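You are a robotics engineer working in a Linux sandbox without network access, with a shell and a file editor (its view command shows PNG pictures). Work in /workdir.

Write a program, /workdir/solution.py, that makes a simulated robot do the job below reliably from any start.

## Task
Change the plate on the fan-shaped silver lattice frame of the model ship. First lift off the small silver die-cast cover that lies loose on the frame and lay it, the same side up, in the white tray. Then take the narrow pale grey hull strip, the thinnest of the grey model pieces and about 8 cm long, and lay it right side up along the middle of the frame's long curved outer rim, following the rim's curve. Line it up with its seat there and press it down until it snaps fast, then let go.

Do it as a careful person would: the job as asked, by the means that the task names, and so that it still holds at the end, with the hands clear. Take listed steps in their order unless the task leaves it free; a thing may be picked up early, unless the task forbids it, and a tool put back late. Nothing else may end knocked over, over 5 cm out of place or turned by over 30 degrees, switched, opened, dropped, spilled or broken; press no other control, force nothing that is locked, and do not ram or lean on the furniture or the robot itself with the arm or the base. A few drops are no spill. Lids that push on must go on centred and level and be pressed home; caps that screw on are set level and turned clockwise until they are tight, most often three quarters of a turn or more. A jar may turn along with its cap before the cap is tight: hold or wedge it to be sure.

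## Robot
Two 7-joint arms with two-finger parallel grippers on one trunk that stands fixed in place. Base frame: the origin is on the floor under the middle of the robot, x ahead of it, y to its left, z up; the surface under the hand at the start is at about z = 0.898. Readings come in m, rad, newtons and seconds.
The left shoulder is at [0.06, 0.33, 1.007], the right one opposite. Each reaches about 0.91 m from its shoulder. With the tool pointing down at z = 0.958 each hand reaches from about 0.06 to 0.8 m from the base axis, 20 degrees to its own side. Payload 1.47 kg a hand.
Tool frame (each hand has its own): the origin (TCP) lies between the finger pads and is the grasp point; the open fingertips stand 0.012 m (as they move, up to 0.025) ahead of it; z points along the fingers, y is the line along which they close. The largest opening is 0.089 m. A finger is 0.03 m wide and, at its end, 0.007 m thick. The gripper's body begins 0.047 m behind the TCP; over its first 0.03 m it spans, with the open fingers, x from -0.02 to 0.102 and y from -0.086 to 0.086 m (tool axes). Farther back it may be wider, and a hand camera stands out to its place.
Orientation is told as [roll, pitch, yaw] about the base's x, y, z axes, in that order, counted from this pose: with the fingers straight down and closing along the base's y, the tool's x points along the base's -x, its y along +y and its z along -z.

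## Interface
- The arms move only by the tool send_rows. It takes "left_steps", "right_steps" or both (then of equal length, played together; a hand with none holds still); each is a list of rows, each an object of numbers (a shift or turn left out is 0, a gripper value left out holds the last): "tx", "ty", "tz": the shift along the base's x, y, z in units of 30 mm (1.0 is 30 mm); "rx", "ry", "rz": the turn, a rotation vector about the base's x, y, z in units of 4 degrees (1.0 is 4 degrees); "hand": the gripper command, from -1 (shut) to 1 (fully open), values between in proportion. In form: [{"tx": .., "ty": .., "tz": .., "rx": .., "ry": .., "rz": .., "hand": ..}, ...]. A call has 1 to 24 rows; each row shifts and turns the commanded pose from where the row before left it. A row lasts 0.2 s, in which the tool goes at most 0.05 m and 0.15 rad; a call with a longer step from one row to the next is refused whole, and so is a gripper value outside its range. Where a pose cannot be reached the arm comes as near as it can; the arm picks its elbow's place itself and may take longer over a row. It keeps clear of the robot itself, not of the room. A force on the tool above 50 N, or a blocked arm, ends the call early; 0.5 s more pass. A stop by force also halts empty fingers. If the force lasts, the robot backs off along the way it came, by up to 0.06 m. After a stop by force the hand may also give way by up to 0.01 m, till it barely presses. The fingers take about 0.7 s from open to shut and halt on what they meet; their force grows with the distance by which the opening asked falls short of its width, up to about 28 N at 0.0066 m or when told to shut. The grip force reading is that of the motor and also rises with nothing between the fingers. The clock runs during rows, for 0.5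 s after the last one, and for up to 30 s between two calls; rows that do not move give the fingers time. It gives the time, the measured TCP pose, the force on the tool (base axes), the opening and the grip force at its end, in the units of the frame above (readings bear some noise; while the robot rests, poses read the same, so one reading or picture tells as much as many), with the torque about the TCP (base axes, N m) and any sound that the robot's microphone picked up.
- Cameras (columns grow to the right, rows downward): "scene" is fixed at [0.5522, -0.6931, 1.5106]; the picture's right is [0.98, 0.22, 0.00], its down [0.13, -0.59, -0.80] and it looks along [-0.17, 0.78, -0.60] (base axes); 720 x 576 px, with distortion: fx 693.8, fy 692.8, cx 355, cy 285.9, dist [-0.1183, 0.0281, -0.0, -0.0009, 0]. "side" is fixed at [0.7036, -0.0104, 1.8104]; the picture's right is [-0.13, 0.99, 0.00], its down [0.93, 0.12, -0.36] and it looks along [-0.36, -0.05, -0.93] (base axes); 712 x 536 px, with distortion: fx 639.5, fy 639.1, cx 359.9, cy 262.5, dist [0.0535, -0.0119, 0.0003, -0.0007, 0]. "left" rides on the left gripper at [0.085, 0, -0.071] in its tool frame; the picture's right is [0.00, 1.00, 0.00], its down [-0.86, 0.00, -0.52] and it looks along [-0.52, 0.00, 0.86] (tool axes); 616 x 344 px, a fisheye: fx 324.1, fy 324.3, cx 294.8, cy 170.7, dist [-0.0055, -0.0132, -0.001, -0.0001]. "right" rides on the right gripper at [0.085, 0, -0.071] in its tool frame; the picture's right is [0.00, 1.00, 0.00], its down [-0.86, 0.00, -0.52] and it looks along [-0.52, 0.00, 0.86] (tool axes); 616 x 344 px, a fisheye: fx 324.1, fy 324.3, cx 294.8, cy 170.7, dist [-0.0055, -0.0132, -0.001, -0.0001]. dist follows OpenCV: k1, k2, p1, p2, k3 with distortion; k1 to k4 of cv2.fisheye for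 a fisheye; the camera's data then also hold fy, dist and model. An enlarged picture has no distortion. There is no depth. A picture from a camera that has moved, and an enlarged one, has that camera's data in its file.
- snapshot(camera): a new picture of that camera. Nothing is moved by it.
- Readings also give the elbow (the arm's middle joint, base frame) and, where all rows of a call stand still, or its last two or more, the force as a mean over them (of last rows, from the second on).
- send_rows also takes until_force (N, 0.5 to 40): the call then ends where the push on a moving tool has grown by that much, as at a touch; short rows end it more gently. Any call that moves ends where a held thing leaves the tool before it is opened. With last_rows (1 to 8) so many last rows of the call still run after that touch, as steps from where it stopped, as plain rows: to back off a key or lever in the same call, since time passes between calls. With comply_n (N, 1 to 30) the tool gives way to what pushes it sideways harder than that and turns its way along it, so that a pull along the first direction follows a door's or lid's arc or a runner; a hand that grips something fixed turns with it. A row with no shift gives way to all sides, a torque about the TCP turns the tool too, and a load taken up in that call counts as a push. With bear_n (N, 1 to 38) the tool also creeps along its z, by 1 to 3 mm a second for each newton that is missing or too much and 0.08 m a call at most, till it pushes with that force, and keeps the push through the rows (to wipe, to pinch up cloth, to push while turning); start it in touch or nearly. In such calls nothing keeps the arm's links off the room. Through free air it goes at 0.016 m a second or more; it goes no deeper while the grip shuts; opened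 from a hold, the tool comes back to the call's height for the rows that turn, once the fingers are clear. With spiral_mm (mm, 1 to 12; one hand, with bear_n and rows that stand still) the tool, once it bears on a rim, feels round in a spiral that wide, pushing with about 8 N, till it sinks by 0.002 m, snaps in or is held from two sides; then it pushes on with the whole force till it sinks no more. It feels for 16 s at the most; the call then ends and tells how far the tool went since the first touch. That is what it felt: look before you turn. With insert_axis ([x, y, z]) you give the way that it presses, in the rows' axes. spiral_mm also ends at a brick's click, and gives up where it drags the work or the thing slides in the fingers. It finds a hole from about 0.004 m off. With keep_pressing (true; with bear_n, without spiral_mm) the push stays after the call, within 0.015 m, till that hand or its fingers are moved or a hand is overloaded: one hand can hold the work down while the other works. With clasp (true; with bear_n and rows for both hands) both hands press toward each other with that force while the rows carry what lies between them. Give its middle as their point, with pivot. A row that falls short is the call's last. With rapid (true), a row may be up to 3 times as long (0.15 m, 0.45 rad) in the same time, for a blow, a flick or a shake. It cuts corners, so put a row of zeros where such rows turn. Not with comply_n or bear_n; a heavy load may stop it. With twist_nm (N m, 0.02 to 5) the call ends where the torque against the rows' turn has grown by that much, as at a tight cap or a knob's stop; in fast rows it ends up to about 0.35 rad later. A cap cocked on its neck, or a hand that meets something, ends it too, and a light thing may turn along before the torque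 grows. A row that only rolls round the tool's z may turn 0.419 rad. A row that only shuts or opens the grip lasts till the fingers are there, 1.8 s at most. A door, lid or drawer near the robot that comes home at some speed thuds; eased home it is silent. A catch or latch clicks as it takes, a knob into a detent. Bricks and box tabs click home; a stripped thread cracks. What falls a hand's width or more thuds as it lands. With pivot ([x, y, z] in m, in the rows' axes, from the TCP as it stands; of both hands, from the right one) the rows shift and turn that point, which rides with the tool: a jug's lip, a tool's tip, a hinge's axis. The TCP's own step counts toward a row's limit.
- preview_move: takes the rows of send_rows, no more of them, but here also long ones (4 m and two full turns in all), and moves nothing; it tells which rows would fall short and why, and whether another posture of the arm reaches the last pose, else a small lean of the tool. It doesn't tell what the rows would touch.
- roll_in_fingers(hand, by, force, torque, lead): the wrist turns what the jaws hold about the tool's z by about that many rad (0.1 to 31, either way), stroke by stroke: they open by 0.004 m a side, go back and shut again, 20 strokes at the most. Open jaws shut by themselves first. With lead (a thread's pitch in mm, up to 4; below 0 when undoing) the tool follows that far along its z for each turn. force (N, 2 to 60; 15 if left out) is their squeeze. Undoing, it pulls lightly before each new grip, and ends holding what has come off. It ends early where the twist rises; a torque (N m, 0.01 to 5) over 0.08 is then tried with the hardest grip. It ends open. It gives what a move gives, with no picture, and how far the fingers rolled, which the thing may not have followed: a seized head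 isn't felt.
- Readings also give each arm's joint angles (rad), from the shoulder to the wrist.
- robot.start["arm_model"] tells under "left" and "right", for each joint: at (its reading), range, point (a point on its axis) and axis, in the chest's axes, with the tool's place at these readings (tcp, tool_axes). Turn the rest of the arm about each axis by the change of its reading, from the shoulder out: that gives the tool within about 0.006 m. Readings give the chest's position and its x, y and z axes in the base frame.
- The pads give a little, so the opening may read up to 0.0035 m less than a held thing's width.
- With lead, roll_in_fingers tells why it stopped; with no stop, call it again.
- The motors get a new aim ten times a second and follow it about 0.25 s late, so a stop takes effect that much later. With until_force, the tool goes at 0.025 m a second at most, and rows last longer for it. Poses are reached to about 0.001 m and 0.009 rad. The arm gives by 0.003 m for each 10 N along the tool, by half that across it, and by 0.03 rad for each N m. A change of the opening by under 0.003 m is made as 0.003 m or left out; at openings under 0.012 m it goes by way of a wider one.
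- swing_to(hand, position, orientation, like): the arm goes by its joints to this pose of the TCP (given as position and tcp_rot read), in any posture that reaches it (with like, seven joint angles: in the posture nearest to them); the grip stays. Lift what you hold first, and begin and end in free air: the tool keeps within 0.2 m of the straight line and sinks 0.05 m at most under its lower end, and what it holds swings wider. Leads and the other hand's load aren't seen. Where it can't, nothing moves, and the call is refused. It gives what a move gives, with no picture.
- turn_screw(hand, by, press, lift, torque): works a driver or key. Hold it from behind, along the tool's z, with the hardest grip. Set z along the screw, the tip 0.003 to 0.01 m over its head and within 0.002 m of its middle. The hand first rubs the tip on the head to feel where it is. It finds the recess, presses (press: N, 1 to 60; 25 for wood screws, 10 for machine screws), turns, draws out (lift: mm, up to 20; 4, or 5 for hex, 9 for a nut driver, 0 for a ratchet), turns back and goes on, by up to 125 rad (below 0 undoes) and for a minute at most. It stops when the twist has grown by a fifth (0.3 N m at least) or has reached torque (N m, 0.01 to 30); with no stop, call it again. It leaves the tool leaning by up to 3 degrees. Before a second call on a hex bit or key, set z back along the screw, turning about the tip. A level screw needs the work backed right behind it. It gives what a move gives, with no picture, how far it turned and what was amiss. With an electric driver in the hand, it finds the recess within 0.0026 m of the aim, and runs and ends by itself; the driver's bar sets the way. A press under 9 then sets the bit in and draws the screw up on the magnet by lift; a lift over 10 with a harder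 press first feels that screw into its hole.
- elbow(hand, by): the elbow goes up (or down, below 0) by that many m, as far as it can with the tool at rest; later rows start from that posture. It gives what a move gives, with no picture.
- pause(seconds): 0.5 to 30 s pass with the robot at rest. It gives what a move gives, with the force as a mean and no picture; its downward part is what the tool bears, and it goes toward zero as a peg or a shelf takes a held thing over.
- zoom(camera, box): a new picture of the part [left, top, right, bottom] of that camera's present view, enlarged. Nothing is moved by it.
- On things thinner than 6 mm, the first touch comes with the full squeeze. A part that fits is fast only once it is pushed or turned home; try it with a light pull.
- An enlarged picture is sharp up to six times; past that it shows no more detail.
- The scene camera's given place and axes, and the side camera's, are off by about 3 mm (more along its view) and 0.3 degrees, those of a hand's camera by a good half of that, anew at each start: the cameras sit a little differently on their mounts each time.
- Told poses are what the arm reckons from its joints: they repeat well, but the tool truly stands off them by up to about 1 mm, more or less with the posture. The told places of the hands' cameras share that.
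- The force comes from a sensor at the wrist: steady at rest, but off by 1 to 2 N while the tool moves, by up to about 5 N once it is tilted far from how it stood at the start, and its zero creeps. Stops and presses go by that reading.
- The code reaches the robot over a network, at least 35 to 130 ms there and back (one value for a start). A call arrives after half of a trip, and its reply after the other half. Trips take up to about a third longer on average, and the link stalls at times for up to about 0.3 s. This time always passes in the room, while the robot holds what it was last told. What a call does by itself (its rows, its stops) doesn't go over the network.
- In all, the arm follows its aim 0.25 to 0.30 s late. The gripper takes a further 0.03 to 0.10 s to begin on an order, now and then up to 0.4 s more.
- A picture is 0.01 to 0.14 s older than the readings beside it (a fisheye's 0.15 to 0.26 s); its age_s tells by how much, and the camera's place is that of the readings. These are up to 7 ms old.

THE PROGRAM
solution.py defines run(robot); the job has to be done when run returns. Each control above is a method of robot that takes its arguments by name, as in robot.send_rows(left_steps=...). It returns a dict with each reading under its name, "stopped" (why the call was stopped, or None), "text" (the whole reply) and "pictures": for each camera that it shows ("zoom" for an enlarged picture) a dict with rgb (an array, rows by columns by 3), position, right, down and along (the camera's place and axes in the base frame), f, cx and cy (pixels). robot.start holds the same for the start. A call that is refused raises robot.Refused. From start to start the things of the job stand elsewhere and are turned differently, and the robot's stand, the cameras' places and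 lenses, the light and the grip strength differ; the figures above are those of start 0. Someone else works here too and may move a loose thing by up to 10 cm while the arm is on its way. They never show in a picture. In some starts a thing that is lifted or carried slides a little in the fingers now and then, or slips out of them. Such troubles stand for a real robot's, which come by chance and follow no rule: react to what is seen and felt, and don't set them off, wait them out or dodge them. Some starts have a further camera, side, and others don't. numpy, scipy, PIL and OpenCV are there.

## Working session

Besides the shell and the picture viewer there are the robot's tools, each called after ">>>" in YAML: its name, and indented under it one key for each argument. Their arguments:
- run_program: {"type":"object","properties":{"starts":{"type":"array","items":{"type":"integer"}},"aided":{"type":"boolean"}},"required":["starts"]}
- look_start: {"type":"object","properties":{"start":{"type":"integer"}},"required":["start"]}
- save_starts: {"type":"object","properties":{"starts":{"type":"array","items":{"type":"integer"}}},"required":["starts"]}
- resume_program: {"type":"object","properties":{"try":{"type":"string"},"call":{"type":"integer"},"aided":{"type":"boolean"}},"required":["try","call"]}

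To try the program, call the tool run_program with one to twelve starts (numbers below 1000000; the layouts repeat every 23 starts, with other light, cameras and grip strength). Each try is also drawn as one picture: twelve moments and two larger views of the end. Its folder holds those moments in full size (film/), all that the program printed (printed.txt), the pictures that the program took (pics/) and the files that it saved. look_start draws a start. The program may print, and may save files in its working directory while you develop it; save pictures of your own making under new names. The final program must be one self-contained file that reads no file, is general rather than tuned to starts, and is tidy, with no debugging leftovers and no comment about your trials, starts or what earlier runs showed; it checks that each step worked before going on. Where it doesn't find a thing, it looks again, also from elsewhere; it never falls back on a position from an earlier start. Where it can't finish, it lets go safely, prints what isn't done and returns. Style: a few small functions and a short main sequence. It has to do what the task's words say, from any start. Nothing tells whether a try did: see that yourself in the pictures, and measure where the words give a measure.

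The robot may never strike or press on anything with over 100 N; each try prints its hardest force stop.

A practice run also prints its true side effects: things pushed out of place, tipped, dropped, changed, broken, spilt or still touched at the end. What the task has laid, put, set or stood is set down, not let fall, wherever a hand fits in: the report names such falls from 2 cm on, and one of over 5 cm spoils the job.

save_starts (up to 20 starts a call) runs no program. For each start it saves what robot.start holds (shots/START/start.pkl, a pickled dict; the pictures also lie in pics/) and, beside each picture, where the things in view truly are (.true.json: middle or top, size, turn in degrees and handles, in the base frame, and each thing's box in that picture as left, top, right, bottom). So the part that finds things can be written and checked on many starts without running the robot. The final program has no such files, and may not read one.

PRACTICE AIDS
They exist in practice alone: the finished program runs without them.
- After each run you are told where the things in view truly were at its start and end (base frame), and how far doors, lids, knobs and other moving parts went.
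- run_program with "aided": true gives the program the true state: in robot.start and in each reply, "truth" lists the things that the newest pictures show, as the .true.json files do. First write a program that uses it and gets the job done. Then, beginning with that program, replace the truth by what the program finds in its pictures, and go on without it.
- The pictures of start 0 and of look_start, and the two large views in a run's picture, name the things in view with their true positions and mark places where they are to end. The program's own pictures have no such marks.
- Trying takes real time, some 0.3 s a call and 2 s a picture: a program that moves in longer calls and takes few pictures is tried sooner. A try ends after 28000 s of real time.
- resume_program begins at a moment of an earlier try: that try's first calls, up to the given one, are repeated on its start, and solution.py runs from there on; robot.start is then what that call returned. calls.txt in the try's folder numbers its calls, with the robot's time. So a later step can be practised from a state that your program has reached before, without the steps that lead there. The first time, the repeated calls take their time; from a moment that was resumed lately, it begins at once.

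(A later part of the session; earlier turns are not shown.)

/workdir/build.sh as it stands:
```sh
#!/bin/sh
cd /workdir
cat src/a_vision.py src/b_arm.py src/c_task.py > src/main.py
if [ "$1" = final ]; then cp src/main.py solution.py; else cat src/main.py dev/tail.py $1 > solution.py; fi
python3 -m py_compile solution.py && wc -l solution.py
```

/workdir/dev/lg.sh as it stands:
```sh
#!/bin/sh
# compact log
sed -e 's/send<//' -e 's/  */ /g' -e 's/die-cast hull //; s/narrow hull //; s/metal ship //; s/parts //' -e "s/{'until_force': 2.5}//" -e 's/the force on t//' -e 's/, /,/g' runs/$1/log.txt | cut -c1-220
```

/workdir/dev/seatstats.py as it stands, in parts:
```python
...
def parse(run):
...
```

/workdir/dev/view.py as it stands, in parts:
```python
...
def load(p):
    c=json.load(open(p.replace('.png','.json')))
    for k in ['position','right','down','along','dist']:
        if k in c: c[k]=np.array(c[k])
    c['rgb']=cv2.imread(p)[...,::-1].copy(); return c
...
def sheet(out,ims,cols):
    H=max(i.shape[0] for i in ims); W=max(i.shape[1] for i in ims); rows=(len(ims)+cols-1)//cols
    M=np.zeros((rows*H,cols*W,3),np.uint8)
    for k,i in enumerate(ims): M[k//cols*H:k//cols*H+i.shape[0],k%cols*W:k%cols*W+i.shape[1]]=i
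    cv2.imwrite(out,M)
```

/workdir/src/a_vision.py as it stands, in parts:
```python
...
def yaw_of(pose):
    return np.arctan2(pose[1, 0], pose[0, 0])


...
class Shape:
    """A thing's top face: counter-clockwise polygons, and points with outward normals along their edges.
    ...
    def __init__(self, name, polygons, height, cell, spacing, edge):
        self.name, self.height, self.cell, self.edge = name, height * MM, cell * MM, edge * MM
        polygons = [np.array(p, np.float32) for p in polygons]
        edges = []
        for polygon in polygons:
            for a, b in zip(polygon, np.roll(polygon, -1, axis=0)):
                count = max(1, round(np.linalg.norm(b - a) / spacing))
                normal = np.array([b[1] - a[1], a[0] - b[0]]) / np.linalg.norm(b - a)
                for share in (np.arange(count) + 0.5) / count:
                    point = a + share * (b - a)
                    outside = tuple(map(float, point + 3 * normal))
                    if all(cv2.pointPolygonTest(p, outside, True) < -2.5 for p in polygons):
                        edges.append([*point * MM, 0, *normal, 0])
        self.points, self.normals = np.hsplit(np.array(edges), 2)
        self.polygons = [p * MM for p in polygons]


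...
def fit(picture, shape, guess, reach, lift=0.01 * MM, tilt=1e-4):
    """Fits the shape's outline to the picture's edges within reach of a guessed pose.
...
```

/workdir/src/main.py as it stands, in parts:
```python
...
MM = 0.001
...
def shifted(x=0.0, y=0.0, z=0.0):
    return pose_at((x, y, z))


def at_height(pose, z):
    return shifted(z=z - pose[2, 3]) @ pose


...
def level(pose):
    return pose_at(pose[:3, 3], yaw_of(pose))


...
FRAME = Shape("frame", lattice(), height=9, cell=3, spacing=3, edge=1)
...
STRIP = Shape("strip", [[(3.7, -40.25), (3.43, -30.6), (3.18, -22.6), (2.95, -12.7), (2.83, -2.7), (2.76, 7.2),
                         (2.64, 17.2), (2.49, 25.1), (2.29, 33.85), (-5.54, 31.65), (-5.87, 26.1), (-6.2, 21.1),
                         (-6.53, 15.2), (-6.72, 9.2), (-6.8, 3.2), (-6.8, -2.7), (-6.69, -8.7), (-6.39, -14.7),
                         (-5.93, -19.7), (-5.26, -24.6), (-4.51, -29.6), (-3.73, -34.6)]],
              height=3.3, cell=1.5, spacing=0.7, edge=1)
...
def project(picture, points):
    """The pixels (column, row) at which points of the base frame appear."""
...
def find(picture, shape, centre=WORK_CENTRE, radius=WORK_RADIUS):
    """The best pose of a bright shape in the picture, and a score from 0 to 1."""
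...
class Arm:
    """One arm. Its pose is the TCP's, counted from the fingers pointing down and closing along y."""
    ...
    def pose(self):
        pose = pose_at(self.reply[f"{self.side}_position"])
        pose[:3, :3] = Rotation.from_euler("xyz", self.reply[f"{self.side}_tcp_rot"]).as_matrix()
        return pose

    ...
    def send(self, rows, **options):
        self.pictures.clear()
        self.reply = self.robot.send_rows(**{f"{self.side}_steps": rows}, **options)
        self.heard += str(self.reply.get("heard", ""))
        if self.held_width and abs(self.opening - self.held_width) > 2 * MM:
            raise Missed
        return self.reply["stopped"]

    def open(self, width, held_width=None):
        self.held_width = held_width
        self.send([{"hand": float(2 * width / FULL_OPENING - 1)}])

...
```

View /workdir/m0.png

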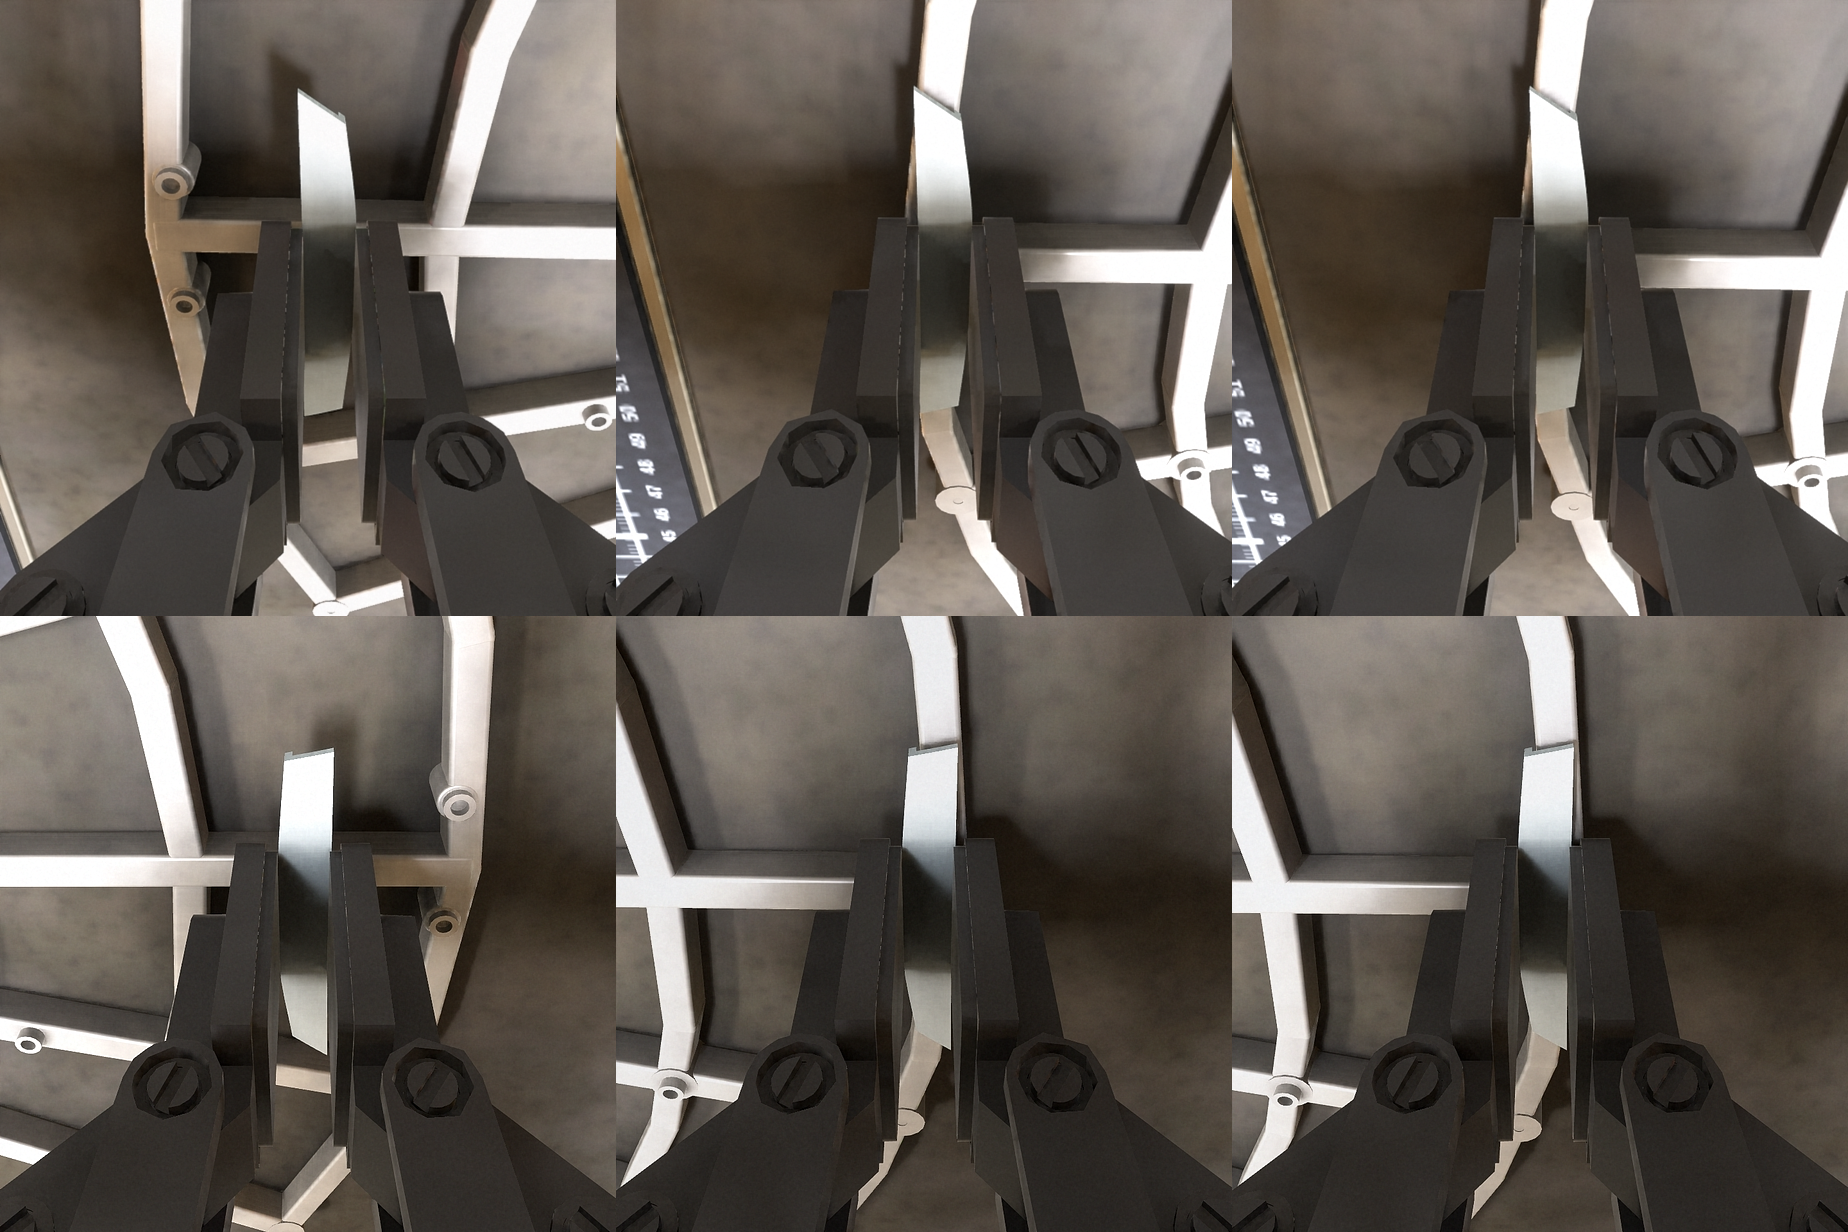

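```bash
cd /workdir && cat > dev/sights.py <<'E'
exec(open('/workdir/dev/seatstats.py').read().split("if __name__")[0])
import pickle
def old_sights():
    out=[]
    for run in ('015_start4','016_start1','019_start1','019_start6','019_start7','019_start8','019_start9'):
        ev=parse(run); zs=sorted(glob.glob(f'runs/{run}/pics/*_zoom.png')); k=-1; op=0
        for i,e in enumerate(ev):
            if e['k']=='move': op=e['op']; hand=e['pose']; side=e['side']
            if e['k']=='zoom':
                k+=1
                if 9<op<11 and i+2<len(ev) and ev[i+1].get('name')=='frame' and ev[i+2].get('name')=='strip':
                    out.append(dict(run=run,zoom=load(zs[k]),seen=ev[i+1]['guess'],fr=ev[i+1]['pose'],sight=hand,held=np.linalg.inv(hand)@ev[i+2]['pose'],side=side))
    return out
def trials(*runs):
    return [dict(d,run=r) for r in runs for d in pickle.load(open(f'runs/{r}/trials.pkl','rb'))]
def ortho(pic,pose,half,cell):
    ax=np.arange(-half,half+cell/2,cell)
    P=np.stack(np.broadcast_arrays(ax[None,:],-ax[:,None],0.0),-1)@pose[:3,:3].T+pose[:3,3]
    uv=project(pic,P).astype(np.float32)
    return cv2.remap(pic['rgb'],uv[...,0],uv[...,1],cv2.INTER_CUBIC)[...,::-1]
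E
python3 - <<'E'
exec(open('dev/sights.py').read())
S=old_sights(); print([(s['run'],s['side']) for s in S])
seen=set(); ims=[[],[]]
for s in S+trials('025_start1','025_start4'):
    if (s['run'],s['side']) in seen: continue
    seen.add((s['run'],s['side']))
    for k,y in enumerate((17.5,-17.5)):
        ims[k].append(ortho(s['zoom'],level(s['fr'])@shifted(-3*MM,y*MM,2*MM),7*MM,0.08*MM))
sheet('m0.png',ims[0]+ims[1],len(ims[0]))
E
```

```text
[('015_start4', 'R'), ('016_start1', 'L'), ('019_start1', 'L'), ('019_start1', 'L'), ('019_start1', 'L'), ('019_start1', 'L'), ('019_start1', 'R'), ('019_start1', 'R'), ('019_start1', 'R'), ('019_start1', 'R'), ('019_start1', 'R'), ('019_start6', 'R'), ('019_start7', 'R'), ('019_start8', 'L'), ('019_start9', 'R')]
```

View /workdir/m0.png

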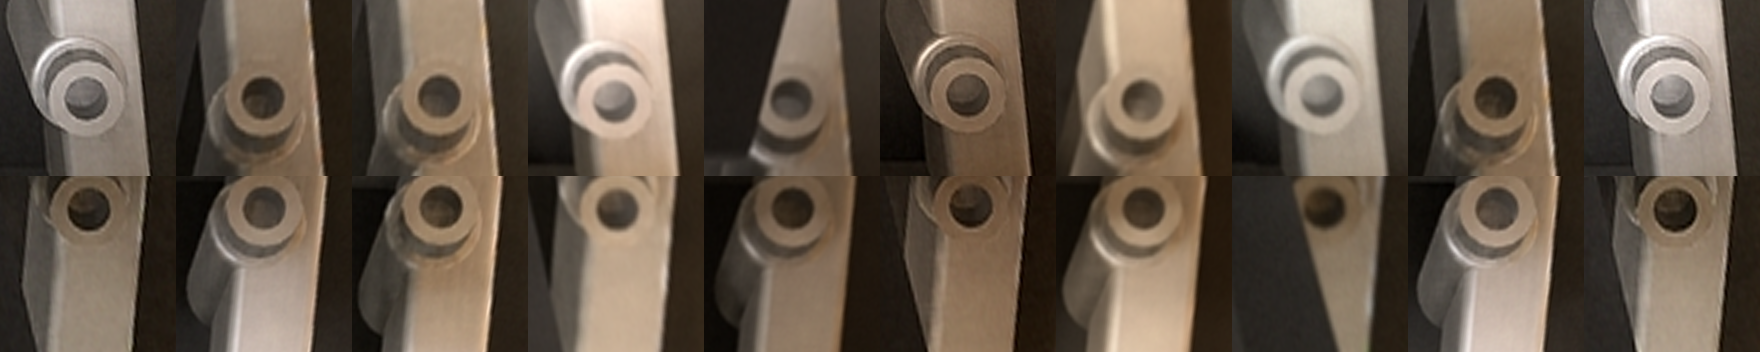

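```bash
cd /workdir && python3 - <<'E'
import re
s=open('src/a_vision.py').read()
s=s.replace("if all(cv2.pointPolygonTest(p, outside, True) < -2.5 for p in polygons):","if all(cv2.pointPolygonTest(p, outside, True) < -2.5 for p in polygons if p is not polygon):")
open('src/a_vision.py','w').write(s)
E
./build.sh; cat > dev/t_holes.py <<'E'
exec(open('/workdir/dev/sights.py').read())
def holes(r,sp): return Shape('holes',[[(r*np.cos(a),y-r*np.sin(a)) for a in np.radians(range(0,360,15))] for y in (-sp/2,sp/2)],11,0.3,1,0.4)
S=old_sights()+trials('025_start1','025_start4')
H=holes(1.7,30); ims=[]
for s in S:
    g=level(s['seen'])@shifted(-3*MM,2*MM,2*MM)
    p,sh=fit(s['zoom'],H,g,1.8*MM,lift=2*MM)
    p2,sh2=fit(s['zoom'],H,p,0.5*MM,lift=2*MM)
    print(s['run'],s['side'],fmt(p2),'%.2f %.2f'%(sh,sh2),'rel wide',fmt(np.linalg.inv(level(s['seen']))@p2)[:-1].split('|')[0],'%.2f'%np.degrees(yaw_of(p2)-yaw_of(s['seen'])))
    im=np.vstack([cv2.circle(np.ascontiguousarray(ortho(s['zoom'],p2@shifted(y=y*MM),4*MM,0.08*MM)),(50,50),21,(0,255,0)) for y in (15,-15)]); ims.append(im)
sheet('m0.png',ims,19)
E
python3 dev/t_holes.py
```

```text
671 solution.py
015_start4 R (475.64 -160.04 906.70 | 0.00 -0.00 0.31) 1.00 1.00 rel wide (-2.76 1.05 1.50  0.49
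016_start1 L (567.22 -47.03 906.75 | -0.00 -0.00 0.27) 1.00 1.00 rel wide (-2.97 2.77 1.05  0.22
019_start1 L (567.58 -46.65 906.86 | -0.00 -0.00 0.33) 1.00 1.00 rel wide (-2.82 3.15 1.16  0.33
019_start1 L (565.53 -43.11 906.77 | -0.00 -0.00 1.86) 0.88 0.88 rel wide (-2.98 3.57 0.67  0.28
019_start1 L (565.78 -43.57 907.18 | -0.00 -0.00 1.81) 1.00 1.00 rel wide (-1.96 2.48 1.78  0.26
019_start1 L (567.36 -43.08 907.06 | -0.00 -0.00 3.04) 1.00 1.00 rel wide (-3.12 2.37 1.56  0.26
019_start1 R (568.71 -43.47 905.72 | 0.00 -0.00 6.12) 1.00 1.00 rel wide (-2.00 0.03 0.52  0.38
019_start1 R (568.66 -43.15 905.76 | 0.00 -0.00 6.21) 1.00 1.00 rel wide (-1.39 0.59 0.76  0.39
019_start1 R (568.20 -51.51 905.58 | 0.00 -0.00 3.45) 1.00 1.00 rel wide (-1.81 -0.11 -0.42  0.29
019_start1 R (565.93 -48.55 906.05 | 0.00 -0.00 5.59) 0.98 1.00 rel wide (-2.06 0.24 0.75  0.32
019_start1 R (565.43 -46.39 906.06 | 0.00 -0.00 6.85) 1.00 1.00 rel wide (-1.94 0.44 1.46  0.34
019_start6 R (559.99 -97.14 905.56 | -0.00 -0.00 0.49) 1.00 1.00 rel wide (-2.60 2.87 0.56  0.32
019_start7 R (376.91 -145.66 909.60 | 0.00 -0.00 0.37) 1.00 1.00 rel wide (-2.19 1.44 1.40  0.46
019_start8 L (475.41 4.03 907.03 | -0.00 -0.00 0.24) 1.00 1.00 rel wide (-2.30 3.62 0.33  0.38
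019_start9 R (538.36 -95.81 910.09 | 0.00 -0.00 0.28) 1.00 1.00 rel wide (-2.54 0.18 1.79  0.47
025_start1 left (567.66 -46.69 906.90 | -0.00 -0.00 0.32) 1.00 1.00 rel wide (-2.63 3.23 1.32  0.31
025_start1 left (567.98 -46.59 906.69 | -0.00 -0.00 0.39) 1.00 1.00 rel wide (-3.05 2.36 0.96  0.18
025_start1 left (568.78 -46.25 906.49 | -0.00 -0.00 0.48) 1.00 1.00 rel wide (-3.06 2.81 0.64  0.29
025_start1 left (569.28 -47.03 906.93 | -0.00 -0.00 0.20) 1.00 1.00 rel wide (-3.51 2.24 0.93  0.20
025_start4 right (475.51 -160.14 907.13 | 0.00 -0.00 0.27) 1.00 1.00 rel wide (-2.43 1.44 2.27  0.51
025_start4 right (472.47 -163.29 906.71 | 0.00 -0.00 -0.14) 1.00 1.00 rel wide (-2.51 1.03 1.35  0.47
025_start4 right (473.08 -162.88 906.73 | 0.00 -0.00 0.05) 1.00 1.00 rel wide (-2.03 0.98 1.15  0.46
025_start4 right (473.82 -161.42 906.66 | 0.00 -0.00 0.47) 1.00 1.00 rel wide (-2.57 0.85 0.99  0.41
025_start4 right (474.28 -161.05 906.94 | 0.00 -0.00 0.61) 1.00 1.00 rel wide (-2.55 0.80 1.22  0.45
025_start4 right (475.71 -160.87 906.96 | 0.00 -0.00 0.77) 1.00 1.00 rel wide (-2.50 0.78 0.44  0.55
025_start4 right (475.67 -159.49 906.96 | 0.00 -0.00 1.11) 1.00 1.00 rel wide (-2.28 1.09 1.18  0.42
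025_start4 right (475.74 -159.52 907.42 | 0.00 -0.00 1.21) 1.00 1.00 rel wide (-2.74 0.82 1.30  0.49
025_start4 right (477.32 -158.48 906.67 | 0.00 -0.00 1.59) 1.00 1.00 rel wide (-2.74 0.92 0.94  0.45
025_start4 right (478.11 -158.18 907.00 | 0.00 -0.00 1.59) 1.00 1.00 rel wide (-1.51 1.71 1.71  0.47
025_start4 right (477.98 -158.59 906.90 | 0.00 -0.00 1.55) 1.00 1.00 rel wide (-2.65 0.76 0.80  0.46
025_start4 right (479.21 -158.13 908.18 | 0.00 -0.00 1.59) 1.00 1.00 rel wide (-1.47 1.33 2.04  0.49
025_start4 right (478.65 -157.99 906.71 | 0.00 -0.00 1.67) 1.00 1.00 rel wide (-2.09 0.64 0.84  0.41
025_start4 right (479.14 -158.03 907.11 | 0.00 -0.00 1.61) 1.00 1.00 rel wide (-2.36 1.07 1.42  0.46
025_start4 right (479.38 -157.01 906.97 | 0.00 -0.00 1.96) 1.00 1.00 rel wide (-1.91 0.80 1.84  0.41
025_start4 right (479.38 -157.04 906.75 | 0.00 -0.00 1.93) 1.00 1.00 rel wide (-1.75 0.70 1.53  0.39
025_start4 right (480.30 -157.54 907.02 | 0.00 -0.00 1.83) 1.00 1.00 rel wide (-2.34 1.19 1.10  0.49
025_start4 right (481.11 -157.13 906.88 | 0.00 -0.00 1.94) 1.00 1.00 rel wide (-2.31 1.44 1.21  0.51
```

View /workdir/m0.png

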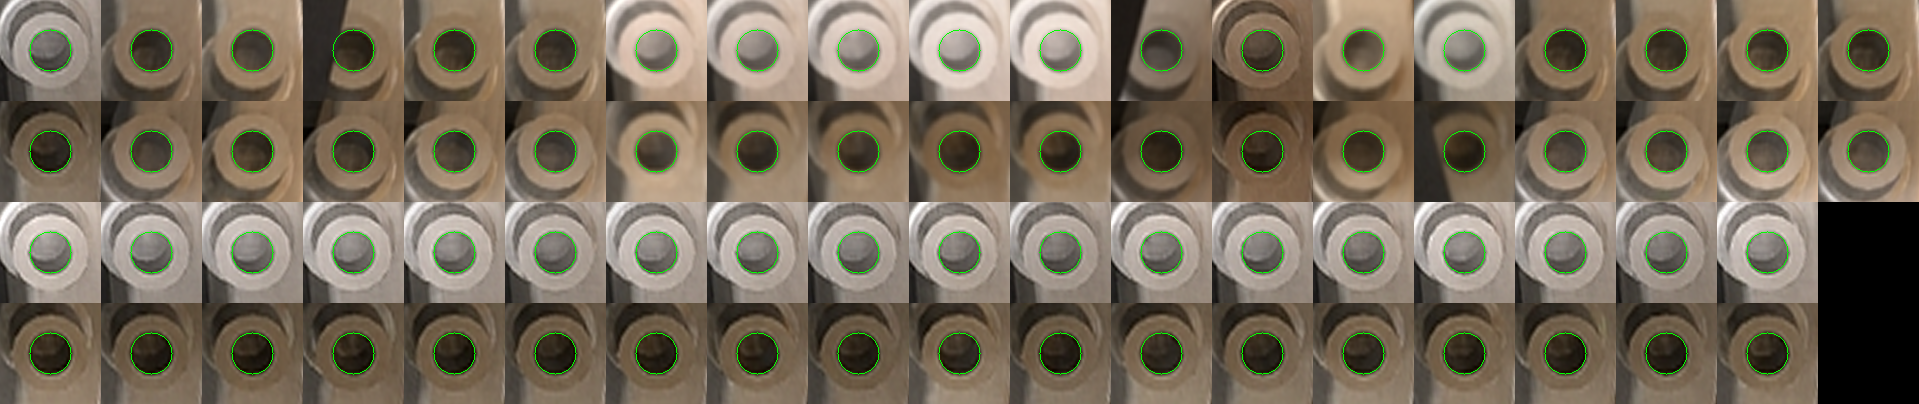

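```bash
cd /workdir && cat > dev/t_holes2.py <<'E'
exec(open('/workdir/dev/sights.py').read())
def holes(r,sp): return Shape('holes',[[(r*np.cos(a),y-r*np.sin(a)) for a in np.radians(range(0,360,15))] for y in (-sp/2,sp/2)],11,0.3,1,0.4)
H=holes(1.7,30)
def old_trials():
    out=[]
    for run in ('015_start4','016_start1','019_start1','019_start6','019_start7','019_start8','019_start9'):
        ev=parse(run); zs=sorted(glob.glob(f'runs/{run}/pics/*_zoom.png')); k=-1; op=0; d=None
        for i,e in enumerate(ev):
            if e['k']=='move':
                if 9<e['op']<11 and not 9<op<11: grasp=e['pose']
                if d is not None and 'bear_n' in e['opt'] and 'spiral' not in e['opt']:
                    d.update(touch=hand,pressed=e['pose'],snap=e['snap']); out.append(d)
                if d is not None and 'spiral' in e['opt'] and e['snap']: d['spiral']=e['pose']
                op=e['op']; hand=e['pose']; side=e['side']
            if e['k']=='zoom':
                k+=1
                if 9<op<11 and i+2<len(ev) and ev[i+1].get('name')=='frame' and ev[i+2].get('name')=='strip':
                    d=dict(run=run,zoom=load(zs[k]),seen=ev[i+1]['guess'],sight=hand,held=np.linalg.inv(hand)@ev[i+2]['pose'],side=side,grasp=grasp)
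    return [d for d in out if d['grasp'][2,3]<0.925]
def measure(s):
    g=level(s['seen'])@shifted(-3*MM,2*MM,2*MM)
    p,sh=fit(s['zoom'],H,g,1.8*MM,lift=2*MM)
    st=at_height(s['sight']@s['held'],p[2,3]+s['sight'][2,3]-s['grasp'][2,3]-7.7*MM)
    free,_=fit(s['zoom'],STRIP,st,3*MM,lift=2*MM,tilt=0.003)
    st,sh=fit(s['zoom'],STRIP,st,3*MM,lift=0.01*MM,tilt=0.003)
    return p,np.linalg.inv(s['sight'])@st,1000*(free[2,3]-st[2,3])
if __name__=='__main__':
  import matplotlib; matplotlib.use('Agg')
  for s in old_trials()+trials('025_start1','025_start4'):
    p,held,dz=measure(s)
    rel=lambda k:np.linalg.inv(p)@s[k]@held
    a,b=rel('touch'),rel('pressed')
    print(s['run'],s['side'][0].upper(),'%4.0f'%np.degrees(yaw_of(s['sight'])),'free-known %5.2f | touch %5.2f %5.2f yaw %5.2f dz %.1f | pressed %5.2f %5.2f dz %.1f'%(dz,*(a[:2,3]*1000),np.degrees(yaw_of(a)),1000*(s['touch'][2,3]-s['grasp'][2,3]),*(b[:2,3]*1000),1000*(s['pressed'][2,3]-s['grasp'][2,3])),'SNAP' if s['snap'] else '','spiral %5.2f %5.2f'%tuple(rel('spiral')[:2,3]*1000) if 'spiral' in s else '')
E
sed -i '/import matplotlib/d' dev/t_holes2.py; python3 dev/t_holes2.py
```

```text
015_start4 R  -90 free-known  0.41 | touch  0.23  1.02 yaw -0.43 dz 10.8 | pressed  0.75  1.26 dz 10.5  spiral  1.24  2.35
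016_start1 L   90 free-known  0.35 | touch  0.26  0.05 yaw -0.18 dz 10.8 | pressed -0.11  0.33 dz 9.3 SNAP 
019_start1 L   90 free-known  0.65 | touch -0.54  0.20 yaw -0.03 dz 11.1 | pressed -0.22  0.16 dz 10.9  
019_start1 L   91 free-known  1.61 | touch -0.16  0.20 yaw -0.46 dz 10.6 | pressed  0.35  0.01 dz 10.3  
019_start1 L   93 free-known  1.82 | touch  0.52  1.08 yaw -0.22 dz 10.1 | pressed  0.74  0.90 dz 9.8  
019_start1 L   93 free-known  2.66 | touch  0.36  1.36 yaw -0.13 dz 9.5 | pressed  0.74  1.02 dz 9.2  
019_start6 R   90 free-known  1.61 | touch  0.39  0.84 yaw -0.44 dz 10.9 | pressed  0.71  1.01 dz 10.6  spiral -0.03  0.90
019_start7 R  -90 free-known -0.02 | touch  0.36  0.70 yaw -0.18 dz 11.0 | pressed  0.76  1.03 dz 10.7  spiral -1.03 -0.07
019_start8 L   90 free-known  2.06 | touch  0.02  0.36 yaw -0.06 dz 10.7 | pressed  0.24 -0.12 dz 9.3 SNAP 
019_start9 R  -90 free-known  1.27 | touch  0.38 -1.42 yaw -0.78 dz 10.6 | pressed  0.91 -1.12 dz 10.3  spiral  0.95 -0.35
025_start1 L   90 free-known  0.54 | touch  0.86  0.07 yaw -0.48 dz 11.2 | pressed  1.15 -0.15 dz 10.8  
025_start1 L   92 free-known  1.37 | touch  1.16 -0.42 yaw -0.53 dz 10.8 | pressed  1.28 -0.52 dz 10.6  
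025_start1 L   92 free-known  1.52 | touch  0.69 -1.00 yaw -0.10 dz 10.8 | pressed  1.08 -1.05 dz 10.3  
025_start1 L   91 free-known  1.49 | touch -0.12 -0.22 yaw -0.47 dz 10.5 | pressed  0.21 -0.44 dz 9.3 SNAP 
025_start4 R  -90 free-known  0.63 | touch  1.69  0.03 yaw -0.22 dz 10.7 | pressed  1.53 -0.13 dz 9.3 SNAP 
025_start4 R  -90 free-known  0.84 | touch  0.67 -0.08 yaw -0.77 dz 10.9 | pressed  1.24  0.24 dz 10.5  
025_start4 R  -89 free-known  1.05 | touch  0.93  1.05 yaw -0.45 dz 10.6 | pressed  1.40  1.37 dz 10.2  
025_start4 R  -89 free-known  0.70 | touch  1.06 -0.07 yaw -0.89 dz 10.6 | pressed  1.60  0.22 dz 10.1  
025_start4 R  -89 free-known  0.65 | touch  1.86 -0.05 yaw -0.45 dz 10.4 | pressed  2.31  0.41 dz 9.9  
025_start4 R  -90 free-known  0.70 | touch  0.06  1.05 yaw -0.64 dz 10.8 | pressed  0.64  1.29 dz 10.5  
025_start4 R  -89 free-known  0.47 | touch  0.75 -0.48 yaw -0.75 dz 10.8 | pressed  1.34 -0.10 dz 10.3  
025_start4 R  -88 free-known  0.55 | touch  0.84  0.31 yaw -0.52 dz 10.7 | pressed  1.62  0.76 dz 10.3  
025_start4 R  -88 free-known  0.54 | touch  0.47 -0.62 yaw -0.76 dz 10.8 | pressed  0.93 -0.24 dz 10.3  
025_start4 R  -89 free-known  0.46 | touch  0.33 -0.63 yaw -0.35 dz 10.8 | pressed  1.19 -0.01 dz 10.4  
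025_start4 R  -88 free-known  1.01 | touch  0.72 -0.57 yaw -0.79 dz 10.7 | pressed  0.96 -0.55 dz 10.5  
025_start4 R  -88 free-known  0.56 | touch  0.75  0.03 yaw -0.43 dz 10.7 | pressed  1.34  0.16 dz 10.4  
025_start4 R  -88 free-known  0.92 | touch  1.16 -0.87 yaw -0.58 dz 10.6 | pressed  1.40 -0.73 dz 10.4  
025_start4 R  -89 free-known  0.37 | touch  0.06  1.49 yaw -0.42 dz 10.9 | pressed  0.57  1.75 dz 10.6  
025_start4 R  -88 free-known  0.70 | touch  0.43  0.09 yaw -0.69 dz 10.9 | pressed  0.85  0.28 dz 10.7  
025_start4 R  -87 free-known  0.37 | touch  1.02 -0.81 yaw -0.78 dz 10.7 | pressed  1.50 -0.56 dz 10.4  
025_start4 R  -87 free-known  0.84 | touch  0.40 -0.08 yaw -0.24 dz 10.6 | pressed  1.22  0.23 dz 10.4  
025_start4 R  -89 free-known  0.83 | touch  0.36 -0.33 yaw -0.50 dz 10.8 | pressed  1.29  0.15 dz 9.3 SNAP 
```

```bash
cd /workdir && ls runs/024_start1/pics | grep zoom.png | tr '\n' ' '; dev/lg.sh 024_start1 | grep -E "===|zoom|find strip" | tail -14; python3 - <<'E'
exec(open('dev/sights.py').read())
zs=sorted(glob.glob('runs/024_start1/pics/*_zoom.png'))
ims=[cv2.imread(z)[:480,120:500] for z in zs[-5:]]
sheet('m0.png',ims,5)
E
```

```text
005_zoom.png 014_zoom.png 030_zoom.png 038_zoom.png 054_zoom.png 062_zoom.png 078_zoom.png 086_zoom.png 102_zoom.png 109_zoom.png 124_zoom.png 132_zoom.png  find strip (459.3 201.4 899.5 | 0.00 -0.01 -1.06) 0.93
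 51 zoom {'camera': 'left','box': [162,169,422,299]}
=== lift 1.5 squeeze 9.7
 64 zoom {'camera': 'left','box': [163,120,423,250]}
 find strip (463.2 200.3 899.9 | 0.03 -0.01 -2.09) 0.90
 71 zoom {'camera': 'left','box': [162,169,422,299]}
=== lift 0 squeeze 9.7
 84 zoom {'camera': 'left','box': [163,119,423,249]}
 find strip (455.6 193.1 901.8 | -0.03 -0.00 -169.25) 0.59
 90 zoom {'camera': 'left','box': [162,169,422,299]}
=== lift 1.5 squeeze 3.7
103 zoom {'camera': 'left','box': [163,122,423,252]}
 find strip (454.6 191.2 902.2 | -0.03 0.00 -164.02) 0.67
110 zoom {'camera': 'left','box': [162,169,422,299]}
```

View /workdir/m0.png

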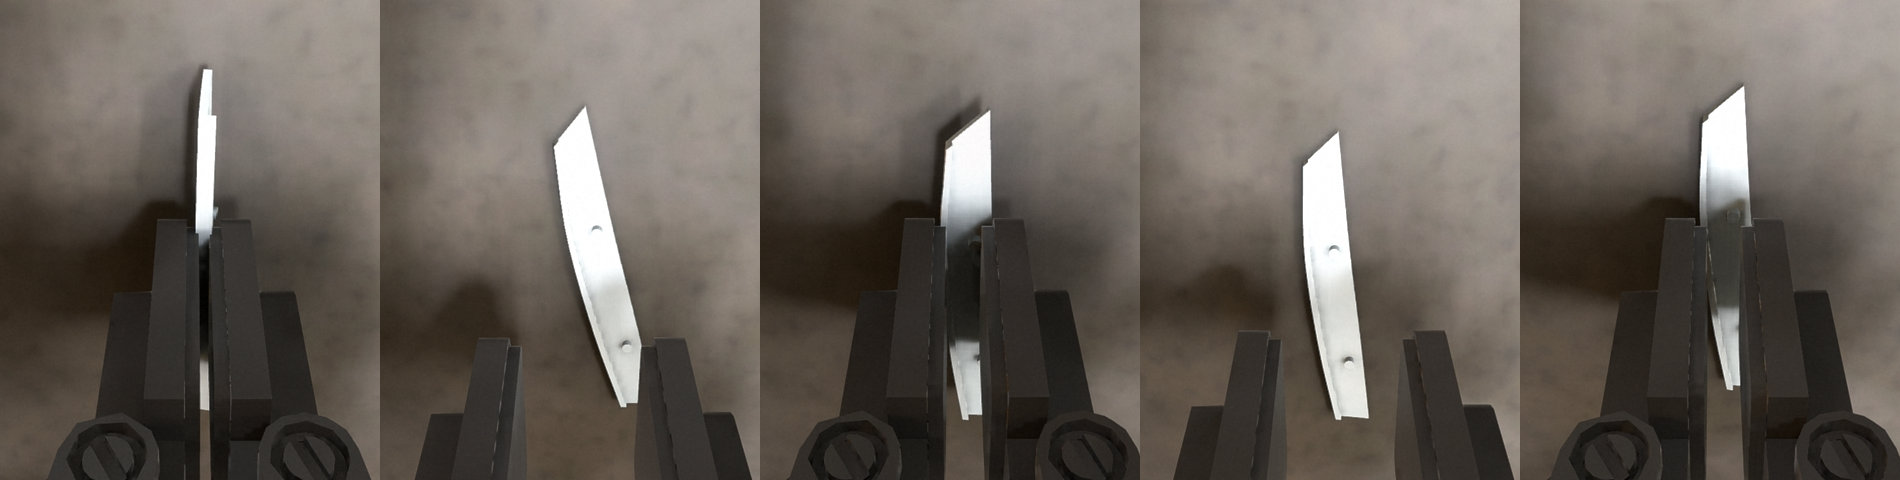

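```bash
cd /workdir && cat > dev/t_holes3.py <<'E'
exec(open('/workdir/dev/t_holes2.py').read().split("if __name__")[0])
# pegs from the flipped pictures
M=Shape('m',[[( -x,y) for x,y in (STRIP.polygons[0]*1000)[::-1]]],1.5,1.5,0.7,1)
ims=[]
for n in ('102','124'):
    pic=load(f'runs/024_start1/pics/{n}_zoom.png')
    p,s=find(pic,M,(0.455,0.192),0.06); p2,s2=find(pic,STRIP,(0.455,0.192),0.06); print('mirror',fmt(p),s,'normal',s2)
    im=np.ascontiguousarray(ortho(pic,p@shifted(z=1.6*MM),24*MM,0.08*MM))[:,200:400].copy()
    for y in (15,-15): cv2.drawMarker(im,(100,int(300-y/0.08)),(0,0,255),0,30)
    ims.append(im)
sheet('m0.png',ims,2)
for s in trials('025_start1','025_start4'):
    p,held,dz=measure(s)
    fr=p@np.linalg.inv(shifted(-2.5*MM,2*MM,1.1*MM))
    out=''
    for key,hand in (('close','touch'),('after','pressed')):
        if key not in s: continue
        f,sh=fit(s[key],FRAME,fr,2.5*MM)
        st,sh2=fit(s[key],STRIP,s[hand]@held,1.2*MM)
        out+=' | %s frame moved %5.2f %5.2f %5.2f (%.2f) strip moved %5.2f %5.2f %5.2f (%.2f)'%(key,*((f-fr)[:2,3]*1000),np.degrees(yaw_of(f)-yaw_of(fr)),sh,*((st-s[hand]@held)[:2,3]*1000),np.degrees(yaw_of(st)-yaw_of(s[hand]@held)),sh2)
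    a=np.linalg.inv(p)@s['touch']@held
    print(s['side'][0],'touch %5.2f %5.2f'%tuple(a[:2,3]*1000),'tilt %5.2f %5.2f'%tuple(Rotation.from_matrix(a[:3,:3]).as_rotvec(degrees=True)[:2]),out)
E
python3 dev/t_holes3.py
```

```text
mirror (454.90 196.91 901.09 | -0.04 -0.01 12.67) 0.7344149475535394 normal 0.5818786931611507
mirror (453.45 195.49 899.83 | -0.16 -0.02 17.76) 0.8312153948446105 normal 0.6786685577905209
l touch  0.86  0.07 tilt -0.26 -0.02  | close frame moved  1.05 -0.05 -0.00 (0.28) strip moved  0.11 -0.29  0.11 (0.63)
l touch  1.16 -0.42 tilt -0.14 -0.19  | close frame moved  1.06  0.18 -0.14 (0.28) strip moved -0.12  0.28  0.12 (0.59)
l touch  0.69 -1.00 tilt  0.24 -0.07  | close frame moved  0.46 -0.83 -0.52 (0.25) strip moved -0.35 -0.37  0.13 (0.60)
l touch -0.12 -0.22 tilt  0.07 -0.13  | close frame moved  0.21 -0.49 -0.26 (0.27) strip moved  0.06  0.15  0.07 (0.59) | after frame moved  0.37 -0.95 -0.24 (0.26) strip moved -0.30 -0.26  0.07 (0.61)
r touch  1.69  0.03 tilt -0.33 -0.31  | close frame moved  1.90  1.38 -0.37 (0.29) strip moved  0.01  0.38 -0.01 (0.61) | after frame moved  1.86  1.80 -0.29 (0.28) strip moved -0.03  0.79 -0.02 (0.63)
r touch  0.67 -0.08 tilt -0.17 -0.54  | close frame moved  0.86  0.92 -0.45 (0.29) strip moved  0.25  0.42 -0.04 (0.65)
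r touch  0.93  1.05 tilt -0.16  0.03  | close frame moved  1.07  2.14 -0.04 (0.28) strip moved  0.03 -0.00 -0.03 (0.57)
r touch  1.06 -0.07 tilt -0.28 -0.44  | close frame moved  0.56  0.53 -0.50 (0.25) strip moved -0.32 -0.15  0.03 (0.59)
r touch  1.86 -0.05 tilt -0.23 -0.44  | close frame moved  1.70  1.13 -0.38 (0.28) strip moved -0.18 -0.21 -0.00 (0.60)
r touch  0.06  1.05 tilt  0.05  0.10  | close frame moved  0.34  2.53 -0.11 (0.29) strip moved -0.04  0.36  0.05 (0.61)
r touch  0.75 -0.48 tilt  0.18 -0.02  | close frame moved  0.47  0.75 -0.50 (0.27) strip moved -0.20  0.43 -0.07 (0.58)
r touch  0.84  0.31 tilt -0.40  0.03  | close frame moved  1.49  1.81 -0.38 (0.30) strip moved  0.59  0.71  0.08 (0.60)
r touch  0.47 -0.62 tilt -0.26 -0.03  | close frame moved  0.47  0.53 -0.50 (0.28) strip moved  0.06  0.30 -0.02 (0.60)
r touch  0.33 -0.63 tilt -0.36 -0.31  | close frame moved -0.27  0.49 -0.45 (0.28) strip moved -0.70 -0.15 -0.01 (0.62)
r touch  0.72 -0.57 tilt  0.00 -0.02  | close frame moved  0.60  0.97 -0.49 (0.27) strip moved -0.06  0.62 -0.04 (0.60)
r touch  0.75  0.03 tilt -0.47 -0.20  | close frame moved -0.66  2.00 -0.28 (0.13) strip moved -0.51  0.47  2.13 (0.36)
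r touch  1.16 -0.87 tilt -0.20  0.08  | close frame moved  1.04  0.31 -0.55 (0.27) strip moved  0.02  0.15 -0.08 (0.59)
r touch  0.06  1.49 tilt -0.22 -0.14  | close frame moved  0.61  2.68  0.04 (0.28) strip moved  0.14  0.09  0.09 (0.63)
r touch  0.43  0.09 tilt -0.26 -0.13  | close frame moved  0.29  0.83 -0.52 (0.28) strip moved -0.05 -0.04  0.05 (0.58)
r touch  1.02 -0.81 tilt -0.30 -0.14  | close frame moved  0.92 -0.14 -0.72 (0.28) strip moved -0.29 -0.42  0.07 (0.60)
r touch  0.40 -0.08 tilt -0.27 -0.03  | close frame moved  0.60  0.89 -0.56 (0.28) strip moved  0.16  0.21  0.00 (0.58)
r touch  0.36 -0.33 tilt -0.11 -0.02  | close frame moved  0.22  0.48 -0.46 (0.27) strip moved -0.14 -0.28  0.03 (0.58) | after frame moved  1.17  1.00 -0.19 (0.26) strip moved -0.38 -0.23  0.19 (0.60)
```

View /workdir/m0.png

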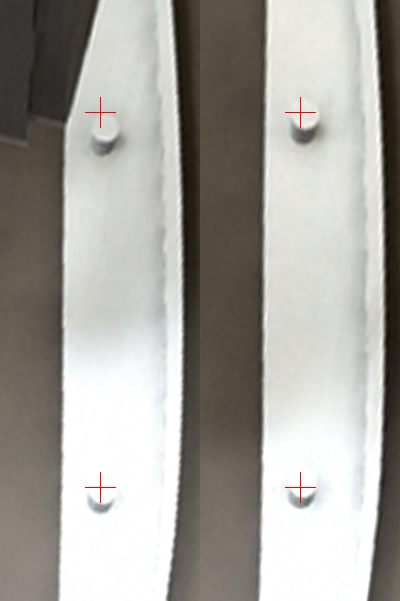

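```bash
cd /workdir && cat > dev/x_ramp.py <<'E'

def _run(robot):
    arm=Arm.__new__(Arm); arm.robot=robot; arm.side='right'; arm.pictures={}; arm.reply=robot.start; arm.heard=''; arm.held_width=None; arm.mid_yaw=-2.4
    arm.send([{}]*3,bear_n=7)
    for f in (7,7,8,9,10,11,12,13,14,15,16,17,18,20,22):
        try: arm.send([{}]*3,bear_n=f,comply_n=1)
        except robot.Refused as e: print('REFUSED',e); return
        print('mean',arm.reply['right_mean force'])
        if arm.snapped: break
E
./build.sh dev/x_ramp.py; sed -n 78,81p runs/025_start4/calls.txt
```

```text
680 solution.py
78 129.5 s send_rows
79 131.5 s send_rows
80 131.6 s zoom
81 132.8 s send_rows
```

>>> resume_program:
  try: "025_start4"
  call: 80

```text
start 4: the program ran to its end; ended at 139 s after 6 calls; force stops 0; side effects: spine strip is still touched; picture: runs/026_start4/film.png
truly, at the start (base frame, m): die-cast hull cover middle [0.421, -0.161, 0.912], turned -90.0 degrees; parts tray top [0.67, 0.0, 0.903], turned -90.0 degrees; metal ship frame middle [0.39, -0.16, 0.903], turned -90.0 degrees; narrow hull strip middle [0.399, 0.198, 0.899], turned -90.0 degrees; strip of black tape middle [0.599, -0.161, 0.9], turned -90.0 degrees; nipper handle middle [0.661, -0.177, 0.904], turned to -0.0 degrees (shut 0.0, open 16.0); tweezers middle [0.646, 0.13, 0.905], turned -21.0 degrees; tweezers leg middle [0.641, 0.138, 0.905], turned to -0.0 degrees (shut 0.0, open 5.0); computer mouse middle [0.661, -0.287, 0.918], turned -78.0 degrees; parts tray middle [0.67, 0.0, 0.91], turned -90.0 degrees; sprue nippers middle [0.707, -0.18, 0.904], turned -106.0 degrees; phone middle [0.645, 0.293, 0.906], turned -96.0 degrees; remote number 9 key middle [0.701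, 0.21, 0.917], slid to -0.0 (shut 0.0, open 0.001); measuring cup middle [0.714, 0.16, 0.916], turned -90.0 degrees; model holder stand middle [0.61, -0.442, 0.93], turned -90.0 degrees; remote number 8 key middle [0.704, 0.22, 0.917], slid to -0.0 (shut 0.0, open 0.001)
truly, at the end (base frame, m): die-cast hull cover middle [0.665, 0.002, 0.909], turned -92.0 degrees; parts tray top [0.67, 0.0, 0.903], turned -90.0 degrees; metal ship frame middle [0.387, -0.162, 0.903], turned -90.0 degrees; narrow hull strip middle [0.473, -0.165, 0.909], turned -91.0 degrees; strip of black tape middle [0.599, -0.161, 0.9], turned -90.0 degrees; starboard frame screw middle [0.306, -0.206, 0.913], turned to 0.0 degrees (shut 0.0, open 3240.0); port frame screw middle [0.307, -0.118, 0.913], turned to 0.0 degrees (shut 0.0, open 3240.0); port screw shank middle [0.307, -0.118, 0.911], slid to 0.0 (shut 0.0, open 0.004); nipper handle middle [0.661, -0.177, 0.904], turned to -0.0 degrees (shut 0.0, open 16.0); computer mouse middle [0.661, -0.287, 0.918], turned -78.0 degrees; sprue nippers middle [0.707, -0.18, 0.904], turned -106.0 degrees; parts tray middle [0.67, 0.0, 0.91], turned -90.0 degrees; pink sanding stick middle [0.651, -0.385, 0.902], turned -28.0 degrees; large deck panel middle [0.765, -0.134, 0.905], turned -18.0 degrees; short sanding stick middle [0.677, -0.38, 0.901], turned -33.0 degrees; model holder stand middle [0.61, -0.442, 0.93], turned -90.0 degrees
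truly, parts that move: nipper handle turns from 0 (shut) to 16 (open) degrees: -0 at the start, -0 to -0 on the way, -0 at the end; tweezers leg turns from 0 (shut) to 5 (open) degrees: -0 at the start, -0 to -0 on the way, -0 at the end; remote number 9 key slides from 0 (shut) to 1 (open) mm: -0 at the start, -0 to -0 on the way, -0 at the end; remote number 8 key slides from 0 (shut) to 1 (open) mm: -0 at the start, -0 to -0 on the way, -0 at the end; work light key slides from 0 (shut) to 1 (open) mm: -0 at the start, -0 to -0 on the way, -0 at the end; torch button slides from 0 (shut) to 2 (open) mm: -0 at the start, -0 to -0 on the way, -0 at the end; remote number 7 key slides from 0 (shut) to 1 (open) mm: -0 at the start, -0 to -0 on the way, -0 at the end; remote number 6 key slides from 0 (shut) to 1 (open) mm: -0 at the start, -0 to -0 on the way, -0 at the end
slips 0
```

```bash
cd /workdir && dev/lg.sh 026_start4
```

```text
 1 132.8 R _run n=3 {'bear_n': 7} p=[473.1,-164.2,933.0] rot=[0.5,-0.2,-89.8] F=[-3.1,-2.4,8.4] op=9.7 g=19 
 2 134.0 R _run n=3 {'bear_n': 7,'comply_n': 1} p=[473.0,-164.3,933.0] rot=[0.6,-0.1,-89.7] F=[-1.0,-1.2,7.3] op=9.7 g=19 
mean [-0.98,-0.98,6.75]
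 3 135.2 R _run n=3 {'bear_n': 7,'comply_n': 1} p=[473.0,-164.3,933.0] rot=[0.6,-0.1,-89.7] F=[-0.1,-0.4,5.5] op=9.7 g=18 
mean [-0.53,-0.74,6.6]
 4 136.4 R _run n=3 {'bear_n': 8,'comply_n': 1} p=[473.0,-164.3,932.9] rot=[0.6,0.0,-89.7] F=[-1.9,-1.6,9.2] op=9.7 g=18 
mean [-1.5,-1.28,8.25]
 5 137.6 R _run n=3 {'bear_n': 9,'comply_n': 1} p=[472.8,-164.5,932.8] rot=[0.8,0.0,-89.7] F=[-0.3,-0.4,8.2] op=9.7 g=19 
mean [-0.02,-0.28,7.84]
 6 138.8 R _run n=3 {'bear_n': 10,'comply_n': 1} p=[472.2,-164.5,931.8] rot=[0.7,0.0,-89.7] F=[-2.6,-1.1,9.5] op=9.7 g=18 {'heard': 'snap'}
mean [-1.83,-0.97,9.36]
```

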